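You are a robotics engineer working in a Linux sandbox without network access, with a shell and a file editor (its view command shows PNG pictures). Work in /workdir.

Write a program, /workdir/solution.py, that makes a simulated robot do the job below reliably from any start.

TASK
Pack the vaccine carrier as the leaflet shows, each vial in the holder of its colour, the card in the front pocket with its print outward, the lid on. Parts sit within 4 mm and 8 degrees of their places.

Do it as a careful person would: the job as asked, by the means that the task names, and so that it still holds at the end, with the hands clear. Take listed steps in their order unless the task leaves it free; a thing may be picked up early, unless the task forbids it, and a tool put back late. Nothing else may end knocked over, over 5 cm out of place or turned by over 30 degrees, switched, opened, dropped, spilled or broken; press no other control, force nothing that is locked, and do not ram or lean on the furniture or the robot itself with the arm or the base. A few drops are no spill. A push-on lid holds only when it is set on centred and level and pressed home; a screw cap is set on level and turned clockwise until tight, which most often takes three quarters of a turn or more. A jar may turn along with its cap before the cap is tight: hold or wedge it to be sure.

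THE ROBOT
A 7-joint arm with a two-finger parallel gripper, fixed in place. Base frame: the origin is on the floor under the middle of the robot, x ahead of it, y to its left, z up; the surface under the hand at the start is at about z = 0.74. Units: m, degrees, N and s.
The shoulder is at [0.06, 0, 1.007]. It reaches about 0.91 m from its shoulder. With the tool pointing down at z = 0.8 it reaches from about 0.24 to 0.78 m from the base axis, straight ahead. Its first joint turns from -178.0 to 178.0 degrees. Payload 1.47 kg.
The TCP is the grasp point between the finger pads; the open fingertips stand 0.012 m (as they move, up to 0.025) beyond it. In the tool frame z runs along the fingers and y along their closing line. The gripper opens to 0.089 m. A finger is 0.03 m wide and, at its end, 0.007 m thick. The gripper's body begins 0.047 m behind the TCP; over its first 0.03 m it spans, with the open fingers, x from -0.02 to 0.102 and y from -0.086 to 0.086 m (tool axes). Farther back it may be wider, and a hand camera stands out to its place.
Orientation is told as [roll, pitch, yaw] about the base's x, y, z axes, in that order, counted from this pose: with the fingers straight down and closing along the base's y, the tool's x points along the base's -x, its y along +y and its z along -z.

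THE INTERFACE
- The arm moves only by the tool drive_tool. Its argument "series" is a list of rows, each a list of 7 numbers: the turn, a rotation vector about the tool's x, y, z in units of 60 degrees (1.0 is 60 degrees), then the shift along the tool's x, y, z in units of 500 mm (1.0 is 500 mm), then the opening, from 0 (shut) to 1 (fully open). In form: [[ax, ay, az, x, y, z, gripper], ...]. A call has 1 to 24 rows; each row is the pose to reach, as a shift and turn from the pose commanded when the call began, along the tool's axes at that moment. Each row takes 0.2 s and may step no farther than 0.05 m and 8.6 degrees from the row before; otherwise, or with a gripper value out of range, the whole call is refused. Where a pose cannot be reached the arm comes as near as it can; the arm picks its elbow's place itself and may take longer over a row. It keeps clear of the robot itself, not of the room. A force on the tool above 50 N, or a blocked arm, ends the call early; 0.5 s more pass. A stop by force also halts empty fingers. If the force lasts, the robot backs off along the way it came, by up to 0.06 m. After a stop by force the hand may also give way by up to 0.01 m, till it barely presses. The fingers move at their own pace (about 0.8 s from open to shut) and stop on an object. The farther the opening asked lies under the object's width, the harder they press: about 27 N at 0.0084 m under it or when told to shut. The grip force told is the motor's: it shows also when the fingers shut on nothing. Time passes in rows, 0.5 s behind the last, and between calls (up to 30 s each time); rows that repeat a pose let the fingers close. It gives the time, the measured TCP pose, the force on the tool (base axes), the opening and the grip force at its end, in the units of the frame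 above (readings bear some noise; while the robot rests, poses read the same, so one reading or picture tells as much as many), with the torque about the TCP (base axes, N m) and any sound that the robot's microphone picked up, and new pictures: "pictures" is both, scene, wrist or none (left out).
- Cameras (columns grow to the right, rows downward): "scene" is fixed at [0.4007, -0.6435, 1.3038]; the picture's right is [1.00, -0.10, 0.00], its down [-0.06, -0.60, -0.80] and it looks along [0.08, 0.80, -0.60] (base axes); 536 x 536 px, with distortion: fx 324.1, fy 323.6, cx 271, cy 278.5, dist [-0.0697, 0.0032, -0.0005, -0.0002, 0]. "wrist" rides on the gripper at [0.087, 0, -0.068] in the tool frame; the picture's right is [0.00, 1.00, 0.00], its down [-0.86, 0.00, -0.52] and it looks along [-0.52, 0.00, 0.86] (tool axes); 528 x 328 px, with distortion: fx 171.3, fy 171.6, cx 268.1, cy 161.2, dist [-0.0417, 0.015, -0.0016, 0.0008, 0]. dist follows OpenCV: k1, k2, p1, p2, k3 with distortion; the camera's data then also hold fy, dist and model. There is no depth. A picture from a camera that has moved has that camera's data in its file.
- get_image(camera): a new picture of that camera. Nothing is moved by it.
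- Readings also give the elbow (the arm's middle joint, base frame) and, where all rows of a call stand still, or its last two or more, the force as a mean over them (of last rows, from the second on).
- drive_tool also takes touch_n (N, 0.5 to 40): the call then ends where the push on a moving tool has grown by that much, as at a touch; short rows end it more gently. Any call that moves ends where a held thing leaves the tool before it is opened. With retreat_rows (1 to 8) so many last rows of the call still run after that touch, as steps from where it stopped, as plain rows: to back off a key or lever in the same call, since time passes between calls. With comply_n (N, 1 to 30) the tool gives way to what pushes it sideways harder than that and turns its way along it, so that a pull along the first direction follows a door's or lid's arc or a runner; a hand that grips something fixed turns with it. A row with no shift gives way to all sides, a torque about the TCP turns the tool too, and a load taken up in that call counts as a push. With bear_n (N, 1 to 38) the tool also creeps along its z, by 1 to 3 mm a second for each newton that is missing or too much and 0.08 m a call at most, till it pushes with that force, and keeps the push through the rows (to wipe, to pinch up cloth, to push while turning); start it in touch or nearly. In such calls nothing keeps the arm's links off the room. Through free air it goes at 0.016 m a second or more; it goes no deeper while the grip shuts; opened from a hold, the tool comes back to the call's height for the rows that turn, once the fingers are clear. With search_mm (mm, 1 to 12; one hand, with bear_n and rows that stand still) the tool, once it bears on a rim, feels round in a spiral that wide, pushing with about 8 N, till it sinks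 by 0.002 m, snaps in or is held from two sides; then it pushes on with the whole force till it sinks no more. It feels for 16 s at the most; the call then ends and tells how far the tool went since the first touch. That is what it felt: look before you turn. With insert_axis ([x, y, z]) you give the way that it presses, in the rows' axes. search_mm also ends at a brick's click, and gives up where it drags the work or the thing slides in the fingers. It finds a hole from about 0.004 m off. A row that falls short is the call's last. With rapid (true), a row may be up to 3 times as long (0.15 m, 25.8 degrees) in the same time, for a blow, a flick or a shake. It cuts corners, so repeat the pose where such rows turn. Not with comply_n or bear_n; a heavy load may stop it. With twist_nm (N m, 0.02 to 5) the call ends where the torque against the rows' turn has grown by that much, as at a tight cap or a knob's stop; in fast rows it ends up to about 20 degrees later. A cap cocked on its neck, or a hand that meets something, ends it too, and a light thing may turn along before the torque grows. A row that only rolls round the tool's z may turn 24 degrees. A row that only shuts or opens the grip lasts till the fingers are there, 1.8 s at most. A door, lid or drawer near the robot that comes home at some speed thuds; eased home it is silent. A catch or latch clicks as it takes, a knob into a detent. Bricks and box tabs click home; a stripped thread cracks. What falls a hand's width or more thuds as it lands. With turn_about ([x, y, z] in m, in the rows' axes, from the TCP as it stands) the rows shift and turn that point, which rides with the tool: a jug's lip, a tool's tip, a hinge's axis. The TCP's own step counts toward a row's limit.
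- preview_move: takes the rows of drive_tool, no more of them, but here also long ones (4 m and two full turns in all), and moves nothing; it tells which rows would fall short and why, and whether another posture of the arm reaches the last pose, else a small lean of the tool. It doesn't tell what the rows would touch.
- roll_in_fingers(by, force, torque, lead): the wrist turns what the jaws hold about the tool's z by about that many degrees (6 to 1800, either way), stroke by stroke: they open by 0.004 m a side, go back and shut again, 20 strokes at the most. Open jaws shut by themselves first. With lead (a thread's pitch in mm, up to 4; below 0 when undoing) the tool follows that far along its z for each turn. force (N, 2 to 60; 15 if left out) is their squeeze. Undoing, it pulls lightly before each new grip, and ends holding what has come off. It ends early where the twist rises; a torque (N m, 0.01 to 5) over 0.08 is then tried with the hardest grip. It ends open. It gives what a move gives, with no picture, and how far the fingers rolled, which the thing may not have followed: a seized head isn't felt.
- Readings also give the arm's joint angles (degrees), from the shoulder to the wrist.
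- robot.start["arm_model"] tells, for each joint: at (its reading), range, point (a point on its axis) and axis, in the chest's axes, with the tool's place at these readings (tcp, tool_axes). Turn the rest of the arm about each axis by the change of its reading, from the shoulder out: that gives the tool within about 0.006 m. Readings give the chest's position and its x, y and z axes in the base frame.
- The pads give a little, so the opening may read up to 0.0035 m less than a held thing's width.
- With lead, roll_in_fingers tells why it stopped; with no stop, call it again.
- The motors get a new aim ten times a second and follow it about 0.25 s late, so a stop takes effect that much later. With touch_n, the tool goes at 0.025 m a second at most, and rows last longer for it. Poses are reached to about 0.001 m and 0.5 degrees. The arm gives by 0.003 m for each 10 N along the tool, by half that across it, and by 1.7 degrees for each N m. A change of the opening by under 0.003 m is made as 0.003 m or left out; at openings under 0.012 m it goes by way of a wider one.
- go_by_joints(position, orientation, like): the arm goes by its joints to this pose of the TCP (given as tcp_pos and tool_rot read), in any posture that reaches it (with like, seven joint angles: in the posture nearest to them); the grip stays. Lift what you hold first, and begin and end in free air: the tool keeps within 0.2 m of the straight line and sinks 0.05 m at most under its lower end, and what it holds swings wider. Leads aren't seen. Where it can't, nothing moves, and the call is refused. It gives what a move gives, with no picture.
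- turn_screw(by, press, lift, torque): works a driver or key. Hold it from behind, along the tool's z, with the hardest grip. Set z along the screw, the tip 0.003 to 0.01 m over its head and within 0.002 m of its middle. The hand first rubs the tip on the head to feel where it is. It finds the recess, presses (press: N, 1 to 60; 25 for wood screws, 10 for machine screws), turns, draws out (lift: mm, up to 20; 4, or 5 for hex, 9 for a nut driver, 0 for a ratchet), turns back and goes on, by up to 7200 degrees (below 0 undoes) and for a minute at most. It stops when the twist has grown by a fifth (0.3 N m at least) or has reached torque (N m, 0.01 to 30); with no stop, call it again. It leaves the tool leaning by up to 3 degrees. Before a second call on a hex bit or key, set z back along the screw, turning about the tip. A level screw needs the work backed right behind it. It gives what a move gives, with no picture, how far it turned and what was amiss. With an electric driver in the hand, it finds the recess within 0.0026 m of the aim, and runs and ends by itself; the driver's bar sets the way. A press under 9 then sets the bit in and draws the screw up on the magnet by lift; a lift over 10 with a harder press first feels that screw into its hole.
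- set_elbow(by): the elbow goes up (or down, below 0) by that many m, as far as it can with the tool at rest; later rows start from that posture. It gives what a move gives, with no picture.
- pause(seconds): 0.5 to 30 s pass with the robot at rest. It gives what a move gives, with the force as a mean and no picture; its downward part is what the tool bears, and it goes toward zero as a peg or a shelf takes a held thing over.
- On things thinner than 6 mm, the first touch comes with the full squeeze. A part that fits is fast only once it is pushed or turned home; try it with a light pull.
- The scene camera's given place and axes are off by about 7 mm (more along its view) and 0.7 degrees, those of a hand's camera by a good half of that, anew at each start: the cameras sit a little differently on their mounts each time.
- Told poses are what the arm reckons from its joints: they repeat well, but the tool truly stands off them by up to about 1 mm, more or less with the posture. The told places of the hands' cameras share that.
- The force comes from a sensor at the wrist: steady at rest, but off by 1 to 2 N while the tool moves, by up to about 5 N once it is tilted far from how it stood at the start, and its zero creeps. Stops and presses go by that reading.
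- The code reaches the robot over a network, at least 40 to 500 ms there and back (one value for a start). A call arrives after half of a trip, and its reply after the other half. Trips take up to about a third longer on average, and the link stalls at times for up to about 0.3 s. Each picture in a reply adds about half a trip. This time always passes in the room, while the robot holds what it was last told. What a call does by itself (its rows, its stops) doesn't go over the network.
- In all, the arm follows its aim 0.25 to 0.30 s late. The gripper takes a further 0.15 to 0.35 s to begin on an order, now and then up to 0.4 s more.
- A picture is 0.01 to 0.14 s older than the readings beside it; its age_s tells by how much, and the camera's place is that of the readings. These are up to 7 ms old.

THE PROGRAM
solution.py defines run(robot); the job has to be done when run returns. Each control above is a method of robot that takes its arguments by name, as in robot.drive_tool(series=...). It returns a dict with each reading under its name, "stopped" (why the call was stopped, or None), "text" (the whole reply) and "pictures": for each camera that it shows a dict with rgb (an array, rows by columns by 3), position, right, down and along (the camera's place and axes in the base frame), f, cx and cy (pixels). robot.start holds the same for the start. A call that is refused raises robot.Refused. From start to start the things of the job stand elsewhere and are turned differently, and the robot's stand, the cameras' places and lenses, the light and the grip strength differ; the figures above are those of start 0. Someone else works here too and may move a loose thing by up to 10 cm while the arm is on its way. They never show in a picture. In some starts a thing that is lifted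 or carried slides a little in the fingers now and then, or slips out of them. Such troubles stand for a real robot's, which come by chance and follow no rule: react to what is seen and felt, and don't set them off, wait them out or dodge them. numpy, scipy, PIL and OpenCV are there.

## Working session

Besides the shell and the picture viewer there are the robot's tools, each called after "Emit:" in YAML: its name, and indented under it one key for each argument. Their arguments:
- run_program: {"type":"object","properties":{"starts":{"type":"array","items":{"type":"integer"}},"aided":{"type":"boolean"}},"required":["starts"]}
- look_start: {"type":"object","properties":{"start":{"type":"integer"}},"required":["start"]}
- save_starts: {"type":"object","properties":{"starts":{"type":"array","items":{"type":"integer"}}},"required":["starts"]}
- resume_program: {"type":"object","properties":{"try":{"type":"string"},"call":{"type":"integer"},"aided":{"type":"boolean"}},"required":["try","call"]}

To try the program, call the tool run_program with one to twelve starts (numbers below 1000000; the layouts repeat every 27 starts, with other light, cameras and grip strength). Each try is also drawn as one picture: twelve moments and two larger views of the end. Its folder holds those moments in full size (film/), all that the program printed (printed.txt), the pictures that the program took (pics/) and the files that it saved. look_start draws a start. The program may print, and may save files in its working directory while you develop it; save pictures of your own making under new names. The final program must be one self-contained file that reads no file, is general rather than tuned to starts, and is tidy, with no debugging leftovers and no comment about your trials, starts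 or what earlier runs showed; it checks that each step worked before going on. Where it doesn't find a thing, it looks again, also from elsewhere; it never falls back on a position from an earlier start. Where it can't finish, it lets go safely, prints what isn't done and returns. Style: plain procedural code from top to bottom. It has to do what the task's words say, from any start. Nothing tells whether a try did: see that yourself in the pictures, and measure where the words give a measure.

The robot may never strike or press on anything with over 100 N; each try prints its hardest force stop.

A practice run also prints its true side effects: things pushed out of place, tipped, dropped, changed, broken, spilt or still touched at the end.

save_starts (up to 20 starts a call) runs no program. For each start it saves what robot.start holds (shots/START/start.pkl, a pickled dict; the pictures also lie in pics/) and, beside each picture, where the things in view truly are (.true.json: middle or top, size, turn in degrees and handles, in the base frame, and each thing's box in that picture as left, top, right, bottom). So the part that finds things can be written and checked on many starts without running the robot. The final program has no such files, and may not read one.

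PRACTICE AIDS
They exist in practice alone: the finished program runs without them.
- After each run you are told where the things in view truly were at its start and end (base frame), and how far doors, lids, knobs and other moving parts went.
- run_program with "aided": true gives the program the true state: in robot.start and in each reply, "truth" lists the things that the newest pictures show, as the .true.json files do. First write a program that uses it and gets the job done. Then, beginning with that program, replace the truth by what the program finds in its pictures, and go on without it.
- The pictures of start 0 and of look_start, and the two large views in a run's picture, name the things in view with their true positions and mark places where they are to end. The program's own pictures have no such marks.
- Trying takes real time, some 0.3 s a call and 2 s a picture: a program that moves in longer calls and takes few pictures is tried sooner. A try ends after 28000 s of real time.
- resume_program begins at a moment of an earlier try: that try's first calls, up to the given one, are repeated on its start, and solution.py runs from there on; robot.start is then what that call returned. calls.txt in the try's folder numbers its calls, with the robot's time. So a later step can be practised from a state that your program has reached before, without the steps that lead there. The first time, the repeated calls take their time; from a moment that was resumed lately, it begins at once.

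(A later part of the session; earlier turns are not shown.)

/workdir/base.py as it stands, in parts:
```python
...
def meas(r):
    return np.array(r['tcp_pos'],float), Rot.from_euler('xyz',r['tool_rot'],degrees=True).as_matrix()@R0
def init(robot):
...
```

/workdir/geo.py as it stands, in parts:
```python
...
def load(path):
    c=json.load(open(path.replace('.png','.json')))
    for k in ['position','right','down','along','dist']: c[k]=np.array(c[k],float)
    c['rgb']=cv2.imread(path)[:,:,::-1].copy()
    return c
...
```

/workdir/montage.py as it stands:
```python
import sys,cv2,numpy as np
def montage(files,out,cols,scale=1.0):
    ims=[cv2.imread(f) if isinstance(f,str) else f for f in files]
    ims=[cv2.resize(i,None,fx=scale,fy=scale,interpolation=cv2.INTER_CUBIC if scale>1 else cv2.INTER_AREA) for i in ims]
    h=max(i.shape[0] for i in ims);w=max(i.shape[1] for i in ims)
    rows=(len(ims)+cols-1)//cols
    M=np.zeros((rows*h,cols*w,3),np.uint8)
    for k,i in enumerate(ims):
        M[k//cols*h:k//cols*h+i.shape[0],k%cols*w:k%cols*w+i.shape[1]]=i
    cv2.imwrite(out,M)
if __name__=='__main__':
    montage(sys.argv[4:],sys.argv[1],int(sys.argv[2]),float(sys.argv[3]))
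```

View /workdir/v/a.png

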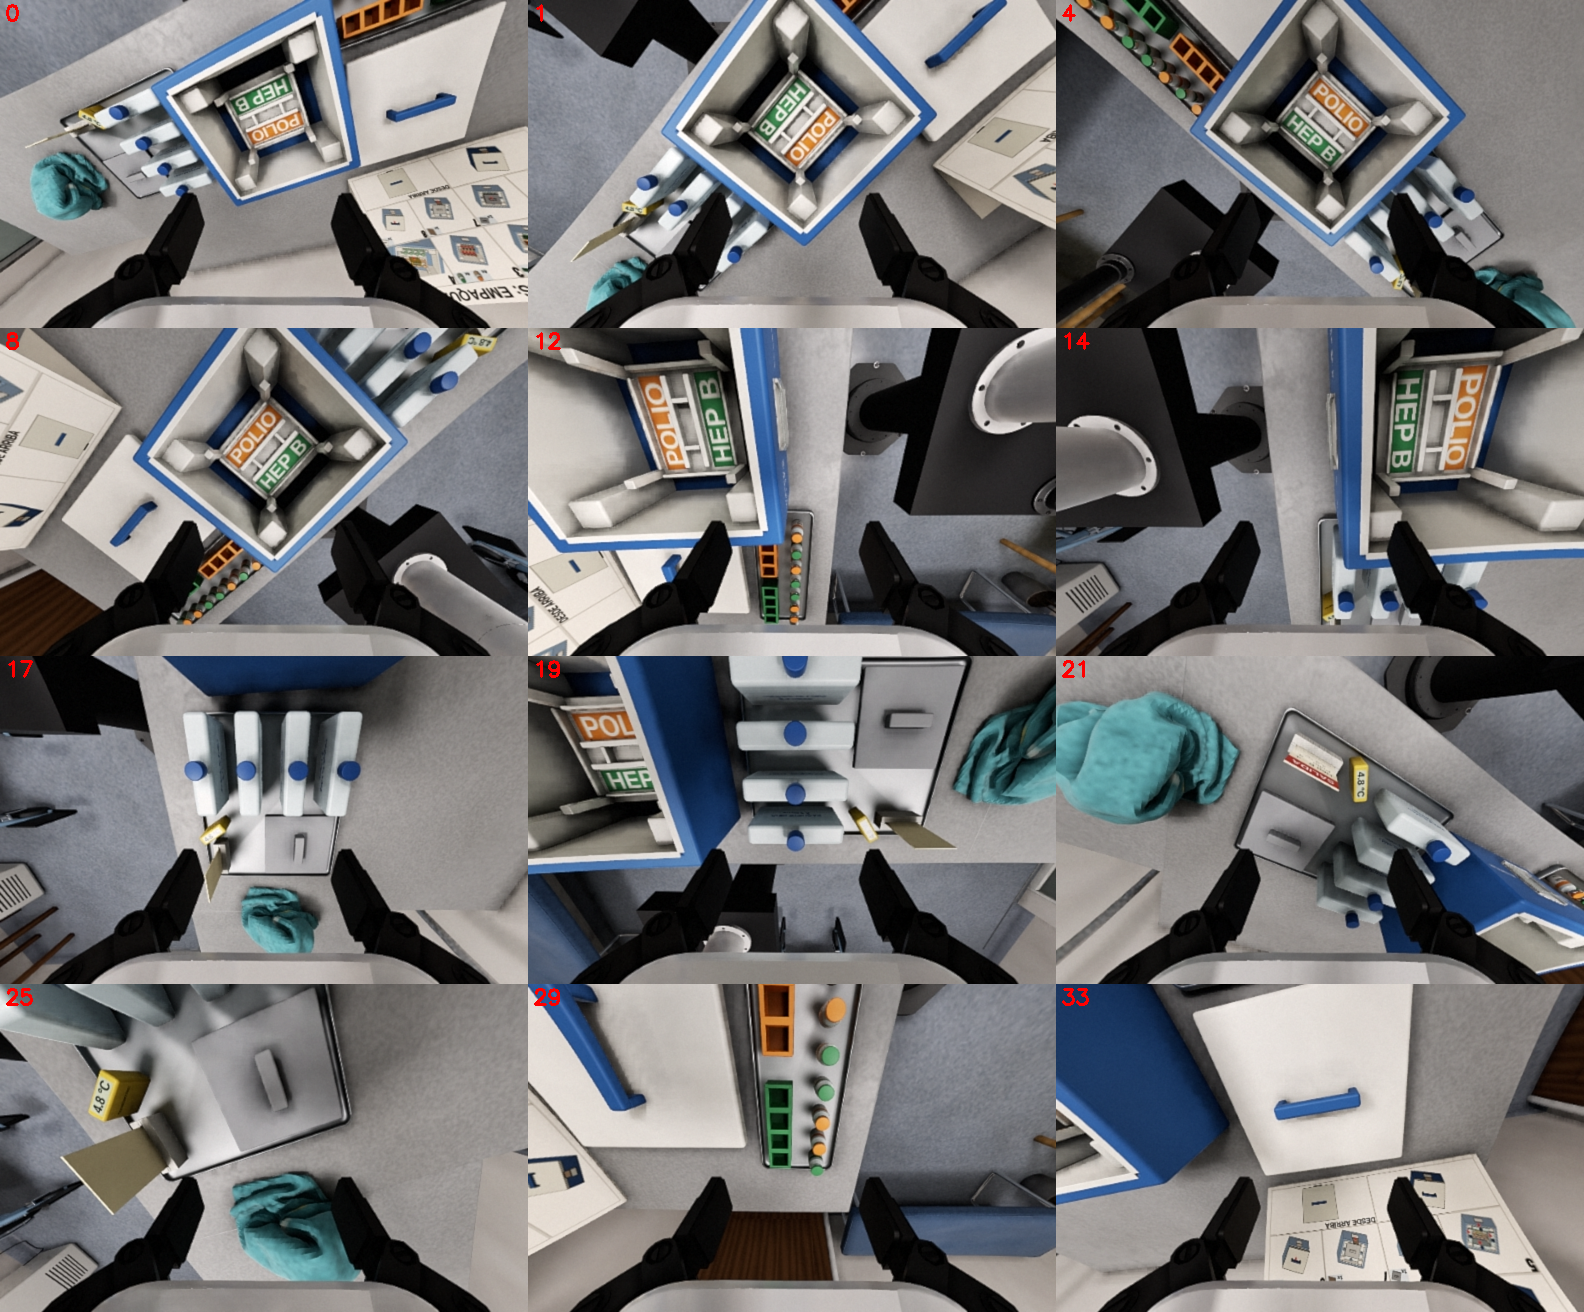

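```bash
mkdir -p /workdir/src && cd /workdir && cat > src/a_models.py <<'E'
"""Packs the vaccine carrier in the order of its leaflet.

Every thing has a small model: boxes for clearance and hiding, edges and colour
spots for finding it in the wrist camera's pictures. Lengths are in m and angles in
degrees. A thing's frame lies in the middle of its underside, y along its length.
"""
import cv2
import numpy as np
from numpy.linalg import inv, norm
from scipy.spatial.transform import Rotation

STATE = {}


# ---------------------------------------------------------------- frames and boxes

DOWN = np.diag([-1.0, 1.0, -1.0, 1.0])


def frame(x=0.0, y=0.0, z=0.0, yaw=0.0, pitch=0.0, roll=0.0):
    pose = np.eye(4)
    pose[:3, :3] = Rotation.from_euler('xyz', [roll, pitch, yaw], degrees=True).as_matrix()
    pose[:3, 3] = x, y, z
    return pose


def nudge(step):
    """The frame of a shift and a rotation vector (radians)."""
    pose = frame(*step[:3])
    pose[:3, :3] = Rotation.from_rotvec(step[3:6]).as_matrix()
    return pose


def apply(pose, points):
    return np.asarray(points) @ pose[:3, :3].T + pose[:3, 3]


def yaw_of(pose):
    return np.degrees(np.arctan2(pose[1, 0], pose[0, 0]))


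def tilt_of(pose):
    return np.degrees(np.arccos(min(1.0, pose[2, 2])))


def wrap(angle, period=360):
    return (angle + period / 2) % period - period / 2


def unit(vectors):
    return vectors / np.maximum(norm(vectors, axis=-1, keepdims=True), 1e-12)


def box(x0, x1, y0, y1, z0, z1):
    """One box as five rows: middle, half sizes and three axes."""
    low, high = np.array([x0, y0, z0]), np.array([x1, y1, z1])
    return np.array([[(low + high) / 2, abs(high - low) / 2, *np.eye(3)]])


def block(half_x, half_y, z0, z1):
    return box(-half_x, half_x, -half_y, half_y, z0, z1)


def moved(boxes, pose):
    result = boxes.copy()
    result[:, 0] = apply(pose, boxes[:, 0])
    result[:, 2:] = boxes[:, 2:] @ pose[:3, :3].T
    return result


def around(boxes, times):
    return np.concatenate([moved(boxes, frame(yaw=360 * k / times)) for k in range(times)])


def lowest(boxes):
    return (boxes[:, 0, 2] - (abs(boxes[:, 2:, 2]) * boxes[:, 1]).sum(1)).min()


def gap(first, second):
    """The least clearance between two sets of boxes, below zero where they overlap."""
    apart = first[:, None, 0] - second[None, :, 0]
    spans = norm(first[:, 1], axis=1)[:, None] + norm(second[:, 1], axis=1)
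    i, j = np.nonzero(norm(apart, axis=2) < spans + 0.02)
    a, b = first[i], second[j]
    crossed = np.cross(a[:, 2:, None], b[:, None, 2:]).reshape(-1, 9, 3)
    axes = unit(np.concatenate([a[:, 2:], b[:, 2:], crossed], axis=1))
    room = abs(np.einsum('nki,ni->nk', axes, apart[i, j]))
    for boxes in a, b:
        room -= np.einsum('nkj,nj->nk', abs(axes @ boxes[:, 2:].transpose(0, 2, 1)), boxes[:, 1])
    return np.where(room == 0, -1, room).max(1).min(initial=0.02)


def hidden(eye, points, boxes, grow, own=False):
    """Which points the boxes hide from the eye; a thing's own box never hides what lies on it."""
    start = np.einsum('mij,mj->mi', boxes[:, 2:], eye - boxes[:, 0])
    ray = np.einsum('mij,nj->nmi', boxes[:, 2:], points - eye) + 1e-12
    near = (-np.sign(ray) * (boxes[:, 1] + grow) - start) / ray
    far = (np.sign(ray) * (boxes[:, 1] + grow) - start) / ray
    enter, leave = near.max(2), far.min(2)
    hit = (enter < leave) & (enter > 0) & (enter < 1)
    return (hit & (leave < 1) if own else hit).any(1)


# ---------------------------------------------------------------- the hand

def tip_length(width):
    """How far the fingertips stand beyond the TCP at this opening."""
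    return np.sqrt(0.055 ** 2 - (width / 2 - 0.0088) ** 2) - 0.030


def hand_boxes(width):
    pad, tip = width / 2, tip_length(width)
    finger = np.concatenate([
        box(-0.0155, 0.0155, pad, pad + 0.007, tip - 0.012, tip),
        box(-0.0155, 0.0155, pad, pad + 0.014, tip - 0.036, tip - 0.012),
        box(-0.012, 0.012, pad, pad + 0.024, tip - 0.050, tip - 0.036),
        box(-0.012, 0.012, pad - 0.002, pad + 0.034, tip - 0.068, tip - 0.050),
        box(-0.008, 0.008, pad - 0.01, 0.052 + 0.41 * width, -0.075, tip - 0.064)])
    return np.concatenate([
        around(finger, 2), block(0.027, 0.054, -0.10, -0.047), block(0.045, 0.054, -0.26, -0.10),
        box(0.075, 0.114, -0.016, 0.016, -0.097, -0.059), box(-0.06, -0.03, -0.02, 0.02, -0.12, -0.075)])


# ---------------------------------------------------------------- models of the things

LIGHT, RED, GREEN, BLUE = np.array([[0.3, 0.59, 0.11], [1, 0, 0], [0, 1, 0], [0, 0, 1]])
TINT = {'green': GREEN - RED, 'orange': RED - BLUE, 'blue': BLUE - RED, 'red': RED - GREEN,
        'yellow': (RED + GREEN) / 2 - BLUE}
HUES = {'green': (135, 32, 0.3), 'orange': (25, 15, 0.45), 'yellow': (50, 11, 0.55),
        'blue': (220, 20, 0.45), 'red': (356, 16, 0.35)}
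ALWAYS, FAR, NEAR = 0, 1, -1
POINT, ALONG, INWARD, FACING, CHANNEL = (slice(k, k + 3) for k in range(0, 15, 3))
CONTRAST, EITHER, GROUP = 15, 16, 17


def edge(points, along, inward, channel, contrast, facing=(0, 0, 0), either=False):
    """Edge samples: brighter in the channel on the inward side (or on either side), and
    only to be used from where `facing` points."""
    rows = np.zeros((len(points), 18))
    rows[:, POINT], rows[:, ALONG], rows[:, INWARD] = points, along, inward
    rows[:, FACING], rows[:, CHANNEL] = facing, channel
    rows[:, CONTRAST], rows[:, EITHER] = contrast, either
    return rows


def line(start, end, count, inward, channel, contrast, facing=(0, 0, 0), either=False):
    points = np.linspace(start, end, 2 * count + 1)[1::2]
    return edge(points, unit(np.subtract(end, start)), inward, channel, contrast, facing, either)


def outline(half_x, half_y, z, counts, channel, contrast, side=ALWAYS, either=False, at=(0, 0)):
    """A level rectangle; side tells whether only its far or its near edges count."""
    rows, middle = [], np.array([*at, z])
    for out, count in zip(np.array([[0, 1, 0], [1, 0, 0], [0, -1, 0], [-1, 0, 0]]), counts * 2):
        centre = middle + out * [half_x, half_y, 0]
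        span = 0.85 * out[[1, 0, 2]] * [half_x, half_y, 0]
        rows.append(line(centre - span, centre + span, count, -out, channel, contrast, -side * out, either))
    return np.vstack(rows)


def ring(radius, z, channel, contrast, side, rise=0.0):
    """A level circle; rise (1 or -1) tells that its colour lies above or below it."""
    angles = np.arange(20) * np.pi / 10
    out = np.stack([np.cos(angles), np.sin(angles), 0 * angles], axis=1)
    inward = (-rise * out + [0, 0, rise]) if rise else -out
    return edge(radius * out + [0, 0, z], np.cross([0, 0, 1], out), inward, channel, contrast, -side * out)


def spots(colour, xs, ys, z):
    return [(x, y, z, colour) for x in xs for y in ys]


def model(boxes, edges, marks, period):
    """period is the least turn about z that leaves the thing looking the same (0: round)."""
    for group, rows in enumerate(edges):
        rows[:, GROUP] = group
    return {'boxes': np.concatenate(boxes), 'edges': np.vstack(edges), 'period': period,
            'spots': np.array([mark[:3] for mark in marks]), 'colours': [mark[3] for mark in marks]}


RIM, PLATFORM, RAILS = 0.1475, 0.044, 0.054
BAYS = {'green': -0.036, 'orange': 0.036}
CELLS = (-0.0465, -0.0155, 0.0155, 0.0465)


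def carrier_model():
    sides = [box(0.1025, 0.125, -0.125, 0.125, 0, RIM), box(0.0685, 0.1025, 0.0685, 0.1025, 0, 0.132),
             box(0.0585, 0.0685, 0.0585, 0.0685, 0, 0.099)]
    rails = [box(0.0115, 0.0175, -0.056, 0.056, 0, RAILS), box(0.0545, 0.0595, -0.056, 0.056, 0, RAILS),
             box(-0.056, 0.056, 0.065, 0.069, 0, RAILS)]
    boxes = [around(np.concatenate(sides), 4), around(np.concatenate(rails), 2),
             block(0.0685, 0.0685, 0, PLATFORM), box(-0.132, -0.125, -0.033, 0.033, 0.048, 0.110)]
    edges = [outline(0.1097, 0.1097, RIM, (18, 18), RED, 60), outline(0.1023, 0.1023, RIM, (12, 12), -LIGHT, 25),
             outline(0.016, 0.060, PLATFORM, (3, 8), -RED, 40, at=(BAYS['green'], 0)),
             outline(0.016, 0.060, PLATFORM, (3, 8), -BLUE, 40, at=(BAYS['orange'], 0))]
    marks = spots('blue', (-0.118, 0.118), (-0.09, 0, 0.09), RIM) + spots('blue', (-0.09, 0, 0.09), (-0.118, 0.118), RIM)
    for colour, x in BAYS.items():
        marks += spots(colour, (x - 0.012, x + 0.012), (-0.055, 0.055), PLATFORM)
    return model(boxes, edges, marks, 360)


def holder_model(colour):
    lit = GREEN if colour == 'green' else RED
    cells = np.vstack([outline(0.01225, 0.01225, 0.028, (3, 3), -lit, 25, at=(0, y)) for y in CELLS])
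    edges = [cells, outline(0.017, 0.063, 0.028, (4, 12), TINT[colour], 35, FAR)]
    marks = spots(colour, (-0.0145, 0.0145), CELLS, 0.028) + spots(colour, (0,), (-0.031, 0, 0.031), 0.028)
    return model([block(0.017, 0.063, 0, 0.028)], edges, marks, 180)


def vial_model(colour):
    edges = [ring(0.0085, 0.047, TINT[colour], 35, FAR), ring(0.0085, 0.043, TINT[colour], 35, NEAR, 1)]
    marks = spots(colour, (-0.004, 0, 0.004), (-0.004, 0, 0.004), 0.047)
    return model([block(0.011, 0.011, 0, 0.036), block(0.0085, 0.0085, 0.036, 0.047)], edges, marks, 0)


def pack_model():
    edges = [ring(0.011, 0.110, TINT['blue'], 35, FAR), ring(0.011, 0.091, TINT['blue'], 25, NEAR, 1),
             outline(0.015, 0.0665, 0.085, (4, 12), LIGHT, 20)]
    marks = spots('blue', (-0.005, 0, 0.005), (-0.005, 0, 0.005), 0.110)
    marks += spots('plain', (-0.008, 0.008), (-0.055, -0.04, 0.04, 0.055), 0.085)
    return model([block(0.015, 0.0665, 0, 0.087), block(0.011, 0.011, 0.087, 0.110)], edges, marks, 180)


def thermometer_model():
    edges = [outline(0.0065, 0.019, 0.05, (3, 8), -TINT['yellow'], 30),
             outline(0.009, 0.025, 0.05, (4, 10), TINT['yellow'], 35, FAR),
             outline(0.009, 0.025, 0.0, (4, 10), TINT['yellow'], 25, NEAR)]
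    marks = spots('yellow', (-0.005, 0, 0.005), (-0.022, 0.022), 0.05) + spots('plain', (0,), (-0.012, 0, 0.012), 0.05)
    return model([block(0.009, 0.025, 0, 0.05)], edges, marks, 180)


def cover_model():
    edges = [outline(0.0665, 0.0665, 0.013, (12, 12), LIGHT, 12, either=True),
             outline(0.009, 0.030, 0.031, (4, 12), LIGHT, 12, either=True)]
    marks = spots('plain', (-0.05, -0.03, 0.03, 0.05), (-0.05, 0, 0.05), 0.013)
    return model([block(0.0665, 0.0665, 0, 0.013), block(0.009, 0.030, 0.013, 0.031)], edges, marks, 180)


def card_model():
    front = (-1, 0, 0)
    band = [line((-0.001, -0.025, z), (-0.001, 0.025, z), 10, (rise, 0, rise), TINT['red'], 35, front)
            for z, rise in ((0.087, 1), (0.110, -1))]
    sides = [line((0, y, 0.032), (0, y, 0.108), 12, (0, -y, 0), LIGHT, 20, either=True) for y in (-0.028, 0.028)]
    top = line((0, -0.025, 0.110), (0, 0.025, 0.110), 10, (1, 0, -1), LIGHT, 20, (1, 0, 0), either=True)
    marks = [mark for z in (0.091, 0.106) for mark in spots('red', (-0.001,), (-0.022, -0.008, 0.008, 0.022), z)]
    marks += spots('plain', (-0.001,), (-0.02, 0, 0.02), 0.07)
    return model([block(0.001, 0.028, 0, 0.110)], [np.vstack(band), np.vstack(sides), top], marks, 360)


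def lid_model():
    edges = [outline(0.125, 0.125, 0.030, (14, 14), LIGHT, 25), outline(0.0085, 0.055, 0.065, (3, 14), TINT['blue'], 35, FAR),
             outline(0.0085, 0.040, 0.053, (0, 12), TINT['blue'], 25, NEAR)]
    marks = spots('blue', (0,), np.linspace(-0.045, 0.045, 7), 0.065)
    marks += spots('plain', (-0.1, -0.05, 0.05, 0.1), (-0.1, 0.1), 0.030)
    return model([block(0.125, 0.125, 0.015, 0.030), block(0.101, 0.101, 0, 0.015), block(0.0085, 0.055, 0.030, 0.065)],
                 edges, marks, 180)


MODELS = {'carrier': carrier_model(), 'lid': lid_model(), 'pack': pack_model(),
          'green holder': holder_model('green'), 'orange holder': holder_model('orange'),
          'green vial': vial_model('green'), 'orange vial': vial_model('orange'),
          'thermometer': thermometer_model(), 'card': card_model(), 'cover': cover_model()}
COUNTS = {'pack': 4, 'green vial': 4, 'orange vial': 4}


def boxes_of(things):
    return np.concatenate([np.zeros((0, 5, 3))] + [moved(MODELS[t['kind']]['boxes'], t['pose']) for t in things])


def others(thing):
    return [other for other in STATE['things'] if other is not thing]


E
cat > src/b_vision.py <<'E'
# ---------------------------------------------------------------- pictures

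def make_view(picture, tool, width):
    told = np.eye(4)
    told[:3] = np.array([picture[key] for key in ('right', 'down', 'along', 'position')]).T
    rgb = np.asarray(picture['rgb'], np.float32)
    return {'rgb': rgb, 'told': told, 'tool': tool, 'hand': moved(hand_boxes(width), tool),
            'hsv': cv2.cvtColor(cv2.GaussianBlur(rgb, (0, 0), 0.6), cv2.COLOR_RGB2HSV),
            'lens': (picture['f'], picture.get('fy', picture['f']), picture['cx'], picture['cy'],
                     *picture.get('dist', np.zeros(5)))}


def camera_of(view):
    return view['told'] @ STATE['mount']


def project(view, points):
    """The pixels of base-frame points, and which of them lie in the picture."""
    fx, fy, cx, cy, k1, k2, p1, p2, k3 = view['lens']
    local = apply(inv(camera_of(view)), points)
    depth = np.maximum(local[..., 2], 1e-3)
    x, y = np.clip(local[..., 0] / depth, -3, 3), np.clip(local[..., 1] / depth, -3, 3)
    r2 = x * x + y * y
    radial = 1 + r2 * (k1 + r2 * (k2 + r2 * k3))
    u = fx * (x * radial + 2 * p1 * x * y + p2 * (r2 + 2 * x * x)) + cx
    v = fy * (y * radial + p1 * (r2 + 2 * y * y) + 2 * p2 * x * y) + cy
    rows, columns = view['rgb'].shape[:2]
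    inside = (depth > 0.03) & (r2 < 3.4) & (u > 3) & (u < columns - 4) & (v > 3) & (v < rows - 4)
    return np.stack([u, v], axis=-1), inside


def sample(image, pixels, method=cv2.INTER_LINEAR):
    return cv2.remap(image, pixels.astype(np.float32), None, method, borderMode=cv2.BORDER_REPLICATE)


def coloured(hsv, colour):
    if colour == 'plain':
        return (hsv[..., 1] < 0.3) & (hsv[..., 2] > 50)
    hue, spread, saturation = HUES[colour]
    return (abs(wrap(hsv[..., 0] - hue)) < spread) & (hsv[..., 1] > saturation) & (hsv[..., 2] > 25)


def visible(view, points, own, rest):
    eye = camera_of(view)[:3, 3]
    return (project(view, points)[1] & ~hidden(eye, points, view['hand'], 0.0015)
            & ~hidden(eye, points, own, 0.0005, own=True) & ~hidden(eye, points, rest, 0.001))


# ---------------------------------------------------------------- fitting a model to pictures

def trace(view, kind, pose, rest, span):
    """Looks for the picture's edges within span pixels of the model's edges that are in sight.

    Gives those edges' rows and points, each one's offset in pixels (nan if it isn't found)
    and how that offset depends on the point's place."""
    edges = MODELS[kind]['edges']
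    points, turn = apply(pose, edges[:, POINT]), pose[:3, :3].T
    facing = (edges[:, FACING] @ turn * unit(camera_of(view)[:3, 3] - points)).sum(1)
    keep = (facing >= 0) & visible(view, points, moved(MODELS[kind]['boxes'], pose), rest)
    edges, points = edges[keep], points[keep]
    if not keep.any():
        return edges, points, np.zeros(0), points
    pixels = project(view, points)[0]
    slope = (project(view, points[:, None] + 1e-5 * np.eye(3))[0] - pixels[:, None]) / 1e-5
    along = unit(np.einsum('ni,nij->nj', edges[:, ALONG] @ turn, slope))
    across = along[:, ::-1] * [-1, 1]
    across *= np.sign(np.einsum('ni,nij,nj->n', edges[:, INWARD] @ turn, slope, across))[:, None]
    steps = np.arange(-span - 1.25, span + 1.3, 0.25)
    strip = pixels[:, None] + steps[:, None] * across[:, None]
    colour = sum(sample(view['rgb'], strip + k * along[:, None], cv2.INTER_CUBIC) for k in (-1, 0, 1)) / 3
    profile = np.einsum('nsc,nc->ns', colour, edges[:, CHANNEL])
    rise = profile[:, 4:] - profile[:, :-4]
    rise = np.where(edges[:, EITHER, None] > 0, abs(rise), rise)
    before, here, after, steps = rise[:, :-2], rise[:, 1:-1], rise[:, 2:], steps[3:-3]
    peaks = np.where((here >= before) & (here > after), here, 0)
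    best = np.argmax(np.minimum(peaks, 2 * edges[:, CONTRAST, None]) * np.exp(-0.7 * (steps / span) ** 2), axis=1)
    a, b, c, strength = (table[np.arange(len(best)), best] for table in (before, here, after, peaks))
    offset = steps[best] + 0.125 * (a - c) / np.minimum(a - 2 * b + c, -1e-6)
    offset[strength < np.maximum(3.5, 0.25 * edges[:, CONTRAST])] = np.nan
    return edges, points, offset, np.einsum('nij,nj->ni', slope, across)


def levers(pivot, points, pull):
    """How the offsets change with small shifts and turns of the points in the pivot's axes."""
    pull = pull @ pivot[:3, :3]
    return np.hstack([pull, np.cross(apply(inv(pivot), points), pull)])


def fit(kind, pose, views, rest, freedom, pivot=None, spans=(3, 2, 1.5), calibrate=False):
    """Moves a model onto the pictures' edges. freedom holds the likely size of the three shifts
    and three turns in the pivot's frame; with calibrate, the camera's mount is fitted as well.

    Gives the pose, the share of edges and of colour spots that agree, and the number of edges in sight."""
    shape = MODELS[kind]
    pivot = pose if pivot is None else pivot
    groups = int(shape['edges'][-1, GROUP]) + 1
    mount = [0.004] * 3 + [0.008] * 3 if calibrate else [0] * 6
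    scale = np.hstack([freedom[:3], np.radians(freedom[3:]), mount, [0.2] * groups])
    total, start, mounted = np.zeros(len(scale)), pose, STATE['mount']
    for span in spans:
        rows, errors, seen = [], [], 0
        for view in views:
            edges, points, offset, pull = trace(view, kind, pose, rest, span)
            found = np.isfinite(offset)
            seen += len(found)
            bias = np.eye(groups)[edges[:, GROUP].astype(int)]
            rows.append(np.hstack([levers(pivot, points, pull), -levers(camera_of(view), points, pull), bias])[found])
            errors.append(offset[found])
        rows, errors = np.vstack(rows) * scale, np.hstack(errors)
        errors += rows[:, :12] @ total[:12]
        for width in np.array([3, 1.5, 1, 1]) * max(0.35, span / 5):
            weights = 1 / (1 + ((errors - rows @ total) / width) ** 2) / 0.5 ** 2
            total = np.linalg.solve(rows.T * weights @ rows + np.eye(len(scale)), rows.T @ (weights * errors))
        pose = pivot @ nudge((total * scale)[:6]) @ inv(pivot) @ start
        STATE['mount'] = mounted @ nudge((total * scale)[6:12])
    agree = (abs(errors - rows @ total) < 0.7).sum() / max(seen, 1)
    return {'pose': pose, 'edges': agree, 'colour': colour_match(kind, pose, views, rest), 'seen': seen}


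def colour_match(kind, pose, views, rest):
    """The least share, over the model's colours, of its spots in sight that show their colour."""
    shape, matches = MODELS[kind], {}
    points = apply(pose, shape['spots'])
    for view in views:
        if kind == 'card' and apply(inv(pose), camera_of(view)[:3, 3])[0] > -0.03:
            continue
        shown = visible(view, points, moved(shape['boxes'], pose), rest)
        hsv = sample(view['hsv'], project(view, points)[0][None], cv2.INTER_NEAREST)[0]
        for k in np.flatnonzero(shown):
            matches.setdefault(shape['colours'][k], []).append(coloured(hsv[k], shape['colours'][k]))
    return min((np.mean(hits) for hits in matches.values()), default=1.0)


# ---------------------------------------------------------------- searching a picture

GRID = 0.002


def guesses(kind, view, middle, radius, floor, count):
    """The likeliest upright poses of a thing near a place, from a level map of one picture."""
    shape = MODELS[kind]
    edges = shape['edges'][shape['edges'][:, ALONG][:, 2] == 0]
    edges = edges[::1 + len(edges) // 90]
    size = norm(np.vstack([edges[:, POINT], shape['spots']])[:, :2], axis=1).max()
    stride, border = 1 + int(size / 0.09), int(size / GRID) + 2
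    cells = np.arange(-int(radius / GRID) - border, int(radius / GRID) + border + 1) * GRID
    xs, ys = np.meshgrid(middle[0] + cells, middle[1] + cells, indexing='ij')
    inner, maps = len(cells) - 2 * border, {}

    def level(z):
        if z not in maps:
            pixels, inside = project(view, np.stack([xs, ys, np.full_like(xs, floor + z)], axis=-1))
            rgb = sample(view['rgb'], pixels)
            maps[z] = (inside, sample(view['hsv'], pixels, cv2.INTER_NEAREST),
                       cv2.Sobel(rgb, -1, 0, 1, scale=0.25), cv2.Sobel(rgb, -1, 1, 0, scale=0.25))
        return maps[z]

    def evidence(z, colour=None, channel=None, contrast=None, either=None, sector=None):
        key = z, colour, channel, contrast, either, sector
        if key not in maps:
            inside, hsv, rise_x, rise_y = level(z)
            if colour:
                value = coloured(hsv, colour).astype(np.float32)
            else:
                cos, sin = np.float32(np.cos(sector * np.pi / 8)), np.float32(np.sin(sector * np.pi / 8))
                rise_x, rise_y = rise_x @ np.float32(channel), rise_y @ np.float32(channel)
                across, along = cos * rise_x + sin * rise_y, cos * rise_y - sin * rise_x
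                value = np.clip(((abs(across) if either else across) - 0.7 * abs(along)) / contrast, 0, 1)
            maps[key] = cv2.dilate((100 * value * inside).astype(np.uint16), np.ones((stride, stride), np.uint8))
        return maps[key]

    def window(table, point):
        i, j = border + np.rint(point[:2] / GRID).astype(int)
        return table[i:i + inner:stride, j:j + inner:stride]

    yaws = np.arange(0, shape['period'] or 1, min(8, np.degrees(1.5 * stride * GRID / size)))
    best = best_yaw = 0
    for yaw in yaws:
        turn = frame(yaw=yaw)
        inward = apply(turn, edges[:, INWARD])
        sectors = np.rint(np.arctan2(inward[:, 1], inward[:, 0]) * 8 / np.pi).astype(int) % 16
        lines = sum(window(evidence(point[2], None, tuple(row[CHANNEL]), row[CONTRAST], row[EITHER], sector), point)
                    for row, point, sector in zip(edges, apply(turn, edges[:, POINT]), sectors))
        colours = sum(window(evidence(point[2], colour), point)
                      for point, colour in zip(apply(turn, shape['spots']), shape['colours']))
        score = lines.astype(np.float32) * colours / (1e4 * len(edges) * len(shape['spots']))
        best_yaw, best = np.where(score > best, yaw, best_yaw), np.maximum(score, best)
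    xs, ys, poses = window(xs, np.zeros(2)), window(ys, np.zeros(2)), []
    while len(poses) < count and best.max() > 0.1:
        peak = np.unravel_index(best.argmax(), best.shape)
        poses.append(frame(xs[peak], ys[peak], floor, best_yaw[peak]))
        best[np.hypot(xs - xs[peak], ys - ys[peak]) < 0.015] = 0
    return poses


E
cat > dev.py <<'E'
import pickle,time,glob,json,sys,cv2,numpy as np
from montage import montage
for f in sorted(glob.glob('/workdir/src/[a-y]_*.py')): exec(compile(open(f).read(),f,'exec'))
STATE.update(mount=np.eye(4),things=[])
NOBOX=np.zeros((0,5,3))
def tool_from(r): return frame(*r['tcp_pos'],*r['tool_rot'][::-1])@DOWN
def oldviews(path): return [make_view(c,tool_from(r),r['width']) for t,c,r in pickle.load(open(path,'rb'))]
def canvas(view,sc): return cv2.resize(np.clip(view['rgb'],0,255).astype(np.uint8)[:,:,::-1],None,fx=sc,fy=sc,interpolation=cv2.INTER_CUBIC)
def dot(im,p,sc,col,r=1.2): cv2.circle(im,tuple(int(v) for v in ((p+.5)*sc-.5)*8),int(r*8),col,-1,cv2.LINE_AA,3)
def overlay(im,view,kind,pose,rest,sc):
    e,pts,off,pull=trace(view,kind,pose,rest,1.5)
    for p,o in zip(project(view,pts)[0],off): dot(im,p,sc,(0,255,0) if abs(o)<.7 else (0,0,255) if np.isfinite(o) else (255,0,255))
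def crop(im,view,pose,sc,w=140,h=110,z=.04):
    c=project(view,apply(pose,[[0,0,z]]))[0][0]
    x=int(np.clip(c[0]-w/2,0,528-w)*sc);y=int(np.clip(c[1]-h/2,0,328-h)*sc)
    return im[y:y+int(h*sc),x:x+int(w*sc)]
def show(view,kind,pose,rest=NOBOX,sc=3,w=140,h=110,text='',z=.04):
    im=canvas(view,sc);overlay(im,view,kind,pose,rest,sc);im=crop(im,view,pose,sc,w,h,z).copy()
    cv2.putText(im,text,(4,16),0,.5,(0,255,255),1);return im
def ps(T): return '(%.4f %.4f %.4f y%.1f t%.1f)'%(*T[:3,3],yaw_of(T),tilt_of(T))
def rs(r): return ps(r['pose'])+' e%.2f c%.2f n%d'%(r['edges'],r['colour'],r['seen'])
E
cat > t1.py <<'E'
from dev import *
V=oldviews('runs/007_start2/log.pkl')
t=time.time();g=guesses('carrier',V[0],(.6,.1),.25,.74,2);print(time.time()-t,[ps(p) for p in g])
FREE=(.01,.01,.005,0,0,5)
t=time.time();r=fit('carrier',g[0],V[:12],NOBOX,FREE,spans=(6,4,3,2,1.5),calibrate=True);print(time.time()-t,rs(r))
print(STATE['mount'][:3,3],Rotation.from_matrix(STATE['mount'][:3,:3]).as_rotvec())
ims=[]
for kind,vs,mid in(('pack',[17,18,19,20],(.55,-.2)),('thermometer',[21,25,17],(.5,-.25)),('cover',[17,25,26,27],(.5,-.25)),('card',[21,22,23,24],(.5,-.25)),('green holder',[29,30,31,32],(.5,.4)),('orange holder',[30,29,31,32],(.5,.4)),('green vial',[30,29,31,32],(.5,.4)),('orange vial',[30,29,31,32],(.5,.4)),('lid',[33,34,35,36],(.6,.4))):
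    t=time.time();g=guesses(kind,V[vs[0]],mid,.25,.744,COUNTS.get(kind,1)+2);print(kind,time.time()-t)
    for k,p in enumerate(g):
        r=fit(kind,p,[V[i] for i in vs],NOBOX,FREE if MODELS[kind]['period'] else FREE[:5]+(0,));print('  ',ps(p),rs(r))
        if k==0: ims.append(show(V[vs[0]],kind,r['pose'],sc=3,w=170,h=130,text=kind))
montage(ims,'v/a.png',3)
E
python3 t1.py
```

```text
0.8130409717559814 ['(0.5260 0.0500 0.7400 y4.6 t0.0)', '(0.5260 0.0340 0.7400 y4.6 t0.0)']
0.14848113059997559 (0.5273 0.0496 0.7398 y3.3 t0.0) e0.96 c0.88 n1785
[ 0.00159488  0.00096048 -0.00034228] [-0.0059129  -0.00399229  0.00125961]
pack 0.33196067810058594
   (0.5460 -0.1840 0.7440 y179.1 t0.0) (0.5452 -0.1847 0.7423 y-180.0 t0.0) e0.83 c1.00 n200
   (0.4840 -0.1840 0.7440 y0.0 t0.0) (0.4826 -0.1846 0.7431 y-0.1 t0.0) e0.82 c0.83 n197
   (0.6060 -0.1840 0.7440 y0.0 t0.0) (0.6070 -0.1845 0.7425 y-0.2 t0.0) e0.92 c1.00 n168
   (0.4220 -0.1840 0.7440 y179.1 t0.0) (0.4209 -0.1847 0.7435 y180.0 t0.0) e0.87 c0.81 n197
   (0.4300 -0.0840 0.7440 y92.1 t0.0) (0.4305 -0.0828 0.7440 y93.3 t0.0) e0.08 c0.43 n172
   (0.4200 -0.2560 0.7440 y176.5 t0.0) (0.4209 -0.2568 0.7423 y-179.2 t0.0) e0.33 c0.00 n184
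thermometer 0.1049795150756836
   (0.4120 -0.3000 0.7440 y120.6 t0.0) (0.4112 -0.2995 0.7422 y124.9 t0.0) e0.73 c0.39 n150
   (0.3980 -0.2940 0.7440 y167.5 t0.0) (0.4003 -0.2937 0.7422 y168.2 t0.0) e0.11 c0.22 n150
   (0.4240 -0.2900 0.7440 y140.7 t0.0) (0.4208 -0.2928 0.7419 y125.6 t0.0) e0.44 c0.11 n150
cover 0.2519533634185791
   (0.5700 -0.3420 0.7440 y2.0 t0.0) (0.5691 -0.3448 0.7425 y0.1 t0.0) e0.88 c1.00 n320
   (0.6020 -0.2120 0.7440 y177.4 t0.0) (0.6025 -0.2126 0.7429 y-179.9 t0.0) e0.48 c0.82 n223
   (0.6020 -0.1720 0.7440 y2.0 t0.0) (0.6019 -0.1721 0.7462 y0.3 t0.0) e0.42 c0.84 n196
card 0.1855297088623047
   (0.4120 -0.3660 0.7440 y0.0 t0.0) (0.4133 -0.3650 0.7454 y0.2 t0.0) e0.73 c0.88 n146
   (0.4120 -0.3500 0.7440 y0.0 t0.0) (0.4133 -0.3489 0.7451 y0.9 t0.0) e0.40 c0.75 n146
   (0.4120 -0.3820 0.7440 y0.0 t0.0) (0.4140 -0.3819 0.7427 y-0.6 t0.0) e0.47 c0.62 n146
green holder 0.1604752540588379
   (0.4440 0.4360 0.7440 y177.5 t0.0) (0.4432 0.4363 0.7433 y178.3 t0.0) e0.97 c1.00 n268
   (0.4420 0.4060 0.7440 y177.5 t0.0) (0.4423 0.4054 0.7428 y178.3 t0.0) e0.71 c0.77 n268
   (0.4440 0.4660 0.7440 y177.5 t0.0) (0.4441 0.4672 0.7432 y178.3 t0.0) e0.74 c0.86 n248
orange holder 0.19833970069885254
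   (0.4400 0.2820 0.7440 y177.5 t0.0) (0.4386 0.2807 0.7433 y178.4 t0.0) e1.00 c1.00 n222
   (0.4400 0.3100 0.7440 y0.0 t0.0) (0.4395 0.3117 0.7433 y-1.5 t0.0) e0.68 c0.80 n238
   (0.4380 0.2520 0.7440 y0.0 t0.0) (0.4378 0.2496 0.7430 y-1.6 t0.0) e0.73 c0.83 n203
green vial 0.02513885498046875
   (0.3860 0.3780 0.7440 y0.0 t0.0) (0.3868 0.3792 0.7444 y0.0 t0.0) e0.89 c0.97 n80
   (0.3860 0.3420 0.7440 y0.0 t0.0) (0.3857 0.3423 0.7443 y0.0 t0.0) e0.94 c1.00 n80
   (0.3900 0.4900 0.7440 y0.0 t0.0) (0.3899 0.4898 0.7441 y0.0 t0.0) e0.86 c1.00 n80
   (0.4540 0.4620 0.7440 y0.0 t0.0) (0.4533 0.4642 0.7427 y0.0 t0.0) e0.14 c0.89 n80
   (0.4520 0.3980 0.7440 y0.0 t0.0) (0.4502 0.4000 0.7289 y0.0 t0.0) e0.26 c1.00 n80
   (0.4520 0.4340 0.7440 y0.0 t0.0) (0.4511 0.4401 0.7295 y0.0 t0.0) e0.25 c1.00 n80
orange vial 0.029648542404174805
   (0.3880 0.4160 0.7440 y0.0 t0.0) (0.3880 0.4159 0.7444 y0.0 t0.0) e0.97 c1.00 n80
   (0.3880 0.4520 0.7440 y0.0 t0.0) (0.3891 0.4526 0.7446 y0.0 t0.0) e0.97 c1.00 n80
   (0.3840 0.3040 0.7440 y0.0 t0.0) (0.3845 0.3055 0.7444 y0.0 t0.0) e0.88 c0.97 n80
   (0.3820 0.2300 0.7440 y0.0 t0.0) (0.3823 0.2311 0.7433 y0.0 t0.0) e0.78 c0.89 n60
   (0.4520 0.3460 0.7440 y0.0 t0.0) (0.4525 0.3451 0.7435 y0.0 t0.0) e0.11 c0.53 n80
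   (0.4360 0.3460 0.7440 y0.0 t0.0) (0.4368 0.3448 0.7412 y0.0 t0.0) e0.21 c0.78 n80
lid 0.47237300872802734
   (0.6180 0.3420 0.7440 y0.0 t0.0) (0.6192 0.3400 0.7379 y-0.1 t0.0) e0.90 c1.00 n317
   (0.6180 0.3260 0.7440 y0.0 t0.0) (0.6191 0.3187 0.7382 y0.0 t0.0) e0.55 c0.86 n314
   (0.6180 0.3580 0.7440 y179.2 t0.0) (0.6192 0.3580 0.7382 y-180.0 t0.0) e0.51 c0.86 n329
```

View /workdir/v/a.png

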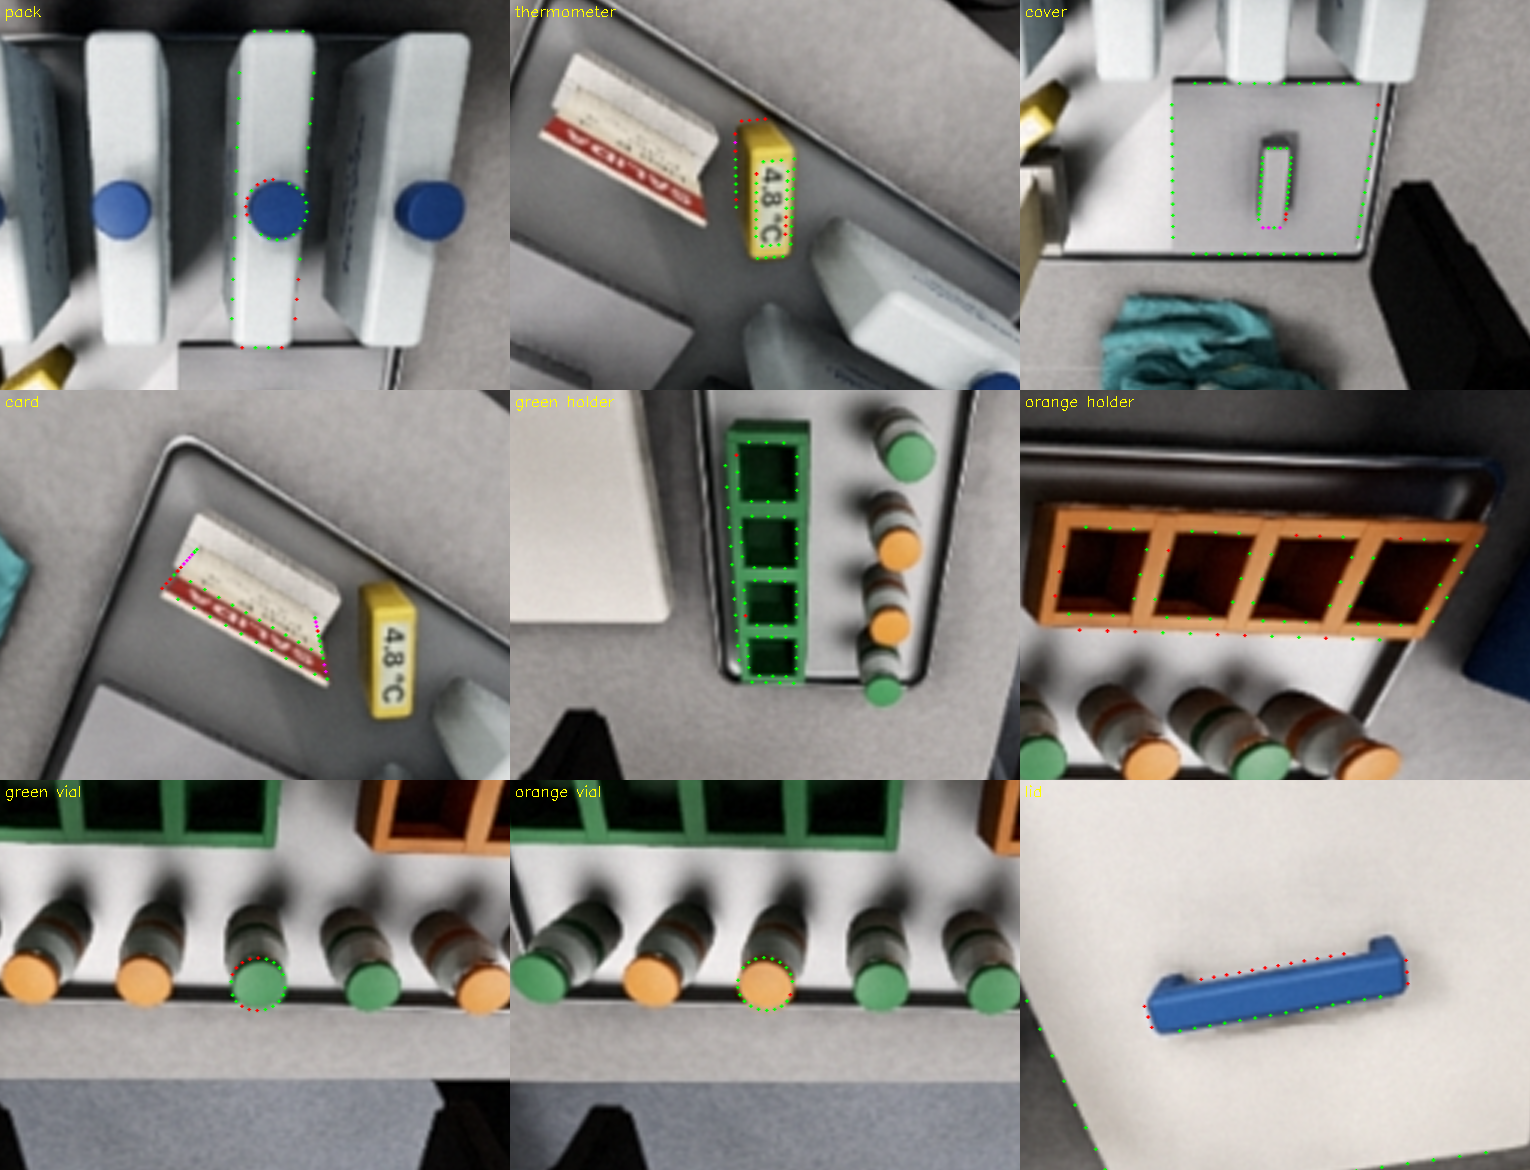

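```bash
cd /workdir && python3 - <<'E'
import pickle,numpy as np,json
for s in range(0,29,2):
    r=pickle.load(open(f'shots/{s}/start.pkl','rb'))
    t=json.load(open(f'shots/{s}/pics/000_wrist.true.json'))
    if s==0: print(r['arm_model']); print(t if not isinstance(t,list) else t[:2])
    print(s,r['chest position'],r['tcp_pos'],r['tool_rot'],r['joint angles'],r["joints allow a turn about the tool's z of"] if "joints allow a turn about the tool's z of" in r else '')
E
```

```text
{'at': [86.11, -38.72, -54.65, 116.49, -30.85, 88.61, -140.85], 'range': [[-175.0, 175.0], [-116.0, 118.0], [-175.0, 175.0], [-3.0, 181.0], [-175.0, 175.0], [-95.0, 178.0], [-175.0, 175.0]], 'point': [[0.06, 0.0, 0.0], [0.06, 0.0, 0.0], [0.0476, -0.1828, 0.2286], [0.0919, -0.1621, 0.2476], [0.3835, 0.0247, 0.306], [0.3835, 0.0247, 0.306], [0.4425, 0.0725, 0.209]], 'axis': [[0.0, 0.0, 1.0], [-0.9977, 0.0679, 0.0], [-0.0425, -0.624, 0.7802], [-0.534, 0.6742, 0.5102], [0.7747, 0.6319, -0.0241], [-0.6321, 0.7749, -0.0028], [0.0019, -0.0021, -1.0]], 'slides': [False, False, False, False, False, False, False], 'tcp': [0.4428, 0.0722, 0.0592], 'tool_axes': [[-1.0, -0.0009, -0.0019], [-0.0009, 1.0, -0.0021], [0.0019, -0.0021, -1.0]]}
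{'time_s': 0.0, 'things': [{'name': 'vaccine carrier', 'centre': [0.613, 0.043, 0.814], 'size': [0.25, 0.257, 0.148], 'yaw': -89.0, 'tilt': 0, 'foot_top_z': [0.74, 0.888], 'box': [179, 125, 323, 244]}, {'name': 'coolant pack', 'centre': [0.471, -0.181, 0.799], 'size': [0.133, 0.03, 0.11], 'yaw': -90.0, 'tilt': 0, 'foot_top_z': [0.744, 0.854], 'box': [104, 112, 189, 142]}, {'name': 'coolant pack', 'centre': [0.533, -0.181, 0.799], 'size': [0.133, 0.03, 0.11], 'yaw': -90.0, 'tilt': 0, 'foot_top_z': [0.744, 0.854], 'box': [119, 137, 193, 170]}, {'name': 'coolant pack', 'centre': [0.595, -0.181, 0.799], 'size': [0.133, 0.03, 0.11], 'yaw': -90.0, 'tilt': 0, 'foot_top_z': [0.744, 0.854], 'box': [130, 164, 188, 193]}, {'name': 'coolant pack', 'centre': [0.657, -0.181, 0.799], 'size': [0.133, 0.03, 0.11], 'yaw': -90.0, 'tilt': 0, 'foot_top_z': [0.744, 0.854], 'box': [141, 186, 190, 213]}, {'name': 'green vial holder', 'centre': [0.494, 0.451, 0.758], 'size': [0.126, 0.034, 0.028], 'yaw': -92.0, 'tilt': 0, 'foot_top_z': [0.744, 0.772], 'box': [396, 120, 463, 139]}, {'name': 'green-capped vial', 'centre': [0.441, 0.505, 0.767], 'size': [0.022, 0.022, 0.047], 'yaw': -122.0, 'tilt': 0, 'foot_top_z': [0.744, 0.791], 'box': [457, 100, 486, 115]}, {'name': 'green-capped vial', 'centre': [0.436, 0.395, 0.767], 'size': [0.022, 0.022, 0.047], 'yaw': -97.0, 'tilt': 0, 'foot_top_z': [0.744, 0.791], 'box': [409, 98, 432, 112]}, {'name': 'green-capped vial', 'centre': [0.435, 0.358, 0.767], 'size': [0.022, 0.022, 0.047], 'yaw': -72.0, 'tilt': 0, 'foot_top_z': [0.744, 0.791], 'box': [392, 97, 414, 112]}, {'name': 'green-capped vial', 'centre': [0.432, 0.284, 0.767], 'size': [0.022, 0.022, 0.047], 'yaw': -47.0, 'tilt': 0, 'foot_top_z': [0.744, 0.791], 'box': [359, 96, 379, 110]}, {'name': 'orange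 vial holder', 'centre': [0.487, 0.295, 0.758], 'size': [0.126, 0.034, 0.028], 'yaw': -92.0, 'tilt': 0, 'foot_top_z': [0.744, 0.772], 'box': [334, 117, 397, 137]}, {'name': 'orange-capped vial', 'centre': [0.439, 0.468, 0.767], 'size': [0.022, 0.022, 0.047], 'yaw': -122.0, 'tilt': 0, 'foot_top_z': [0.744, 0.791], 'box': [441, 100, 468, 114]}, {'name': 'orange-capped vial', 'centre': [0.438, 0.432, 0.767], 'size': [0.022, 0.022, 0.047], 'yaw': -97.0, 'tilt': 0, 'foot_top_z': [0.744, 0.791], 'box': [424, 99, 449, 113]}, {'name': 'orange-capped vial', 'centre': [0.433, 0.321, 0.767], 'size': [0.022, 0.022, 0.047], 'yaw': -72.0, 'tilt': 0, 'foot_top_z': [0.744, 0.791], 'box': [375, 96, 397, 111]}, {'name': 'orange-capped vial', 'centre': [0.43, 0.247, 0.767], 'size': [0.022, 0.022, 0.047], 'yaw': -47.0, 'tilt': 0, 'foot_top_z': [0.744, 0.791], 'box': [343, 95, 360, 109]}, {'name': 'carrier thermometer', 'centre': [0.512, -0.301, 0.769], 'size': [0.05, 0.018, 0.05], 'yaw': -90.0, 'tilt': 0, 'foot_top_z': [0.744, 0.794], 'box': [93, 133, 128, 146]}]}
0 [0.0001, -0.0, 1.0069] [0.4429, 0.0721, 1.0662] [-0.1, -0.1, 0.1] [86.1, -38.7, -54.7, 116.5, -30.8, 88.6, -140.8] 
2 [-0.0001, 0.0003, 1.007] [0.4363, 0.294, 1.1145] [0.0, 0.0, 0.0] [37.6, 0.7, 0.4, 91.9, 0.0, 87.4, -141.9] 
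4 [0.0, 0.0001, 1.007] [0.4649, 0.0671, 1.0745] [-0.1, 0.1, 0.2] [88.2, -34.5, -59.0, 111.5, -29.1, 88.4, -144.8] 
6 [-0.0001, 0.0001, 1.007] [0.3878, -0.0589, 1.0529] [0.0, 0.0, -0.2] [62.6, -52.2, -47.1, 126.7, -35.4, 93.7, -153.3] 
8 [-0.0, 0.0001, 1.007] [0.3594, -0.0076, 1.1087] [0.0, 0.0, 0.0] [75.3, -57.2, -39.9, 120.9, -34.2, 105.9, -139.6] 
10 [0.0001, -0.0, 1.007] [0.4201, 0.3299, 1.0515] [0.0, 0.0, 0.0] [40.7, 1.7, 1.9, 101.1, -0.1, 77.2, -137.4] 
12 [0.0001, 0.0001, 1.0069] [0.3649, 0.3863, 1.0824] [0.0, 0.0, 0.1] [48.7, 2.8, 3.2, 94.7, -0.2, 82.5, -128.2] 
14 [0.0, 0.0001, 1.007] [0.4419, -0.185, 1.0583] [0.0, -0.1, 0.0] [-46.5, -11.4, 18.6, 113.5, 3.7, 77.3, 150.9] 
16 [-0.0001, -0.0, 1.007] [0.4021, -0.0425, 1.0929] [0.0, 0.0, 0.0] [-92.4, -56.7, 48.0, 117.2, 39.8, 104.3, 130.6] 
18 [-0.0, -0.0002, 1.007] [0.2721, 0.3207, 1.0613] [-0.2, -0.1, 0.2] [56.3, -18.4, 0.3, 120.0, -0.1, 78.4, -123.6] 
20 [0.0001, -0.0001, 1.0069] [0.3549, -0.163, 1.0956] [0.0, 0.0, -0.1] [-36.3, -27.2, 5.5, 121.5, 2.5, 85.6, 148.4] 
22 [-0.0, 0.0001, 1.0071] [0.4049, 0.285, 1.0922] [0.0, 0.0, 0.0] [39.6, -6.0, 0.0, 103.0, 0.0, 83.0, -140.4] 
24 [0.0001, 0.0, 1.007] [0.3668, 0.1365, 1.0702] [0.0, 0.1, 0.0] [67.7, -34.5, -32.0, 125.5, -17.5, 85.0, -138.0] 
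26 [0.0002, 0.0002, 1.007] [0.4718, 0.2502, 1.1099] [0.0, 0.0, 0.0] [25.3, 1.4, 6.1, 91.9, -0.2, 86.8, -148.6] 
28 [-0.0, -0.0, 1.007] [0.3835, 0.2596, 1.1165] [0.1, -0.1, -0.1] [38.7, -11.7, 0.0, 104.9, 0.0, 86.7, -141.2] 
```

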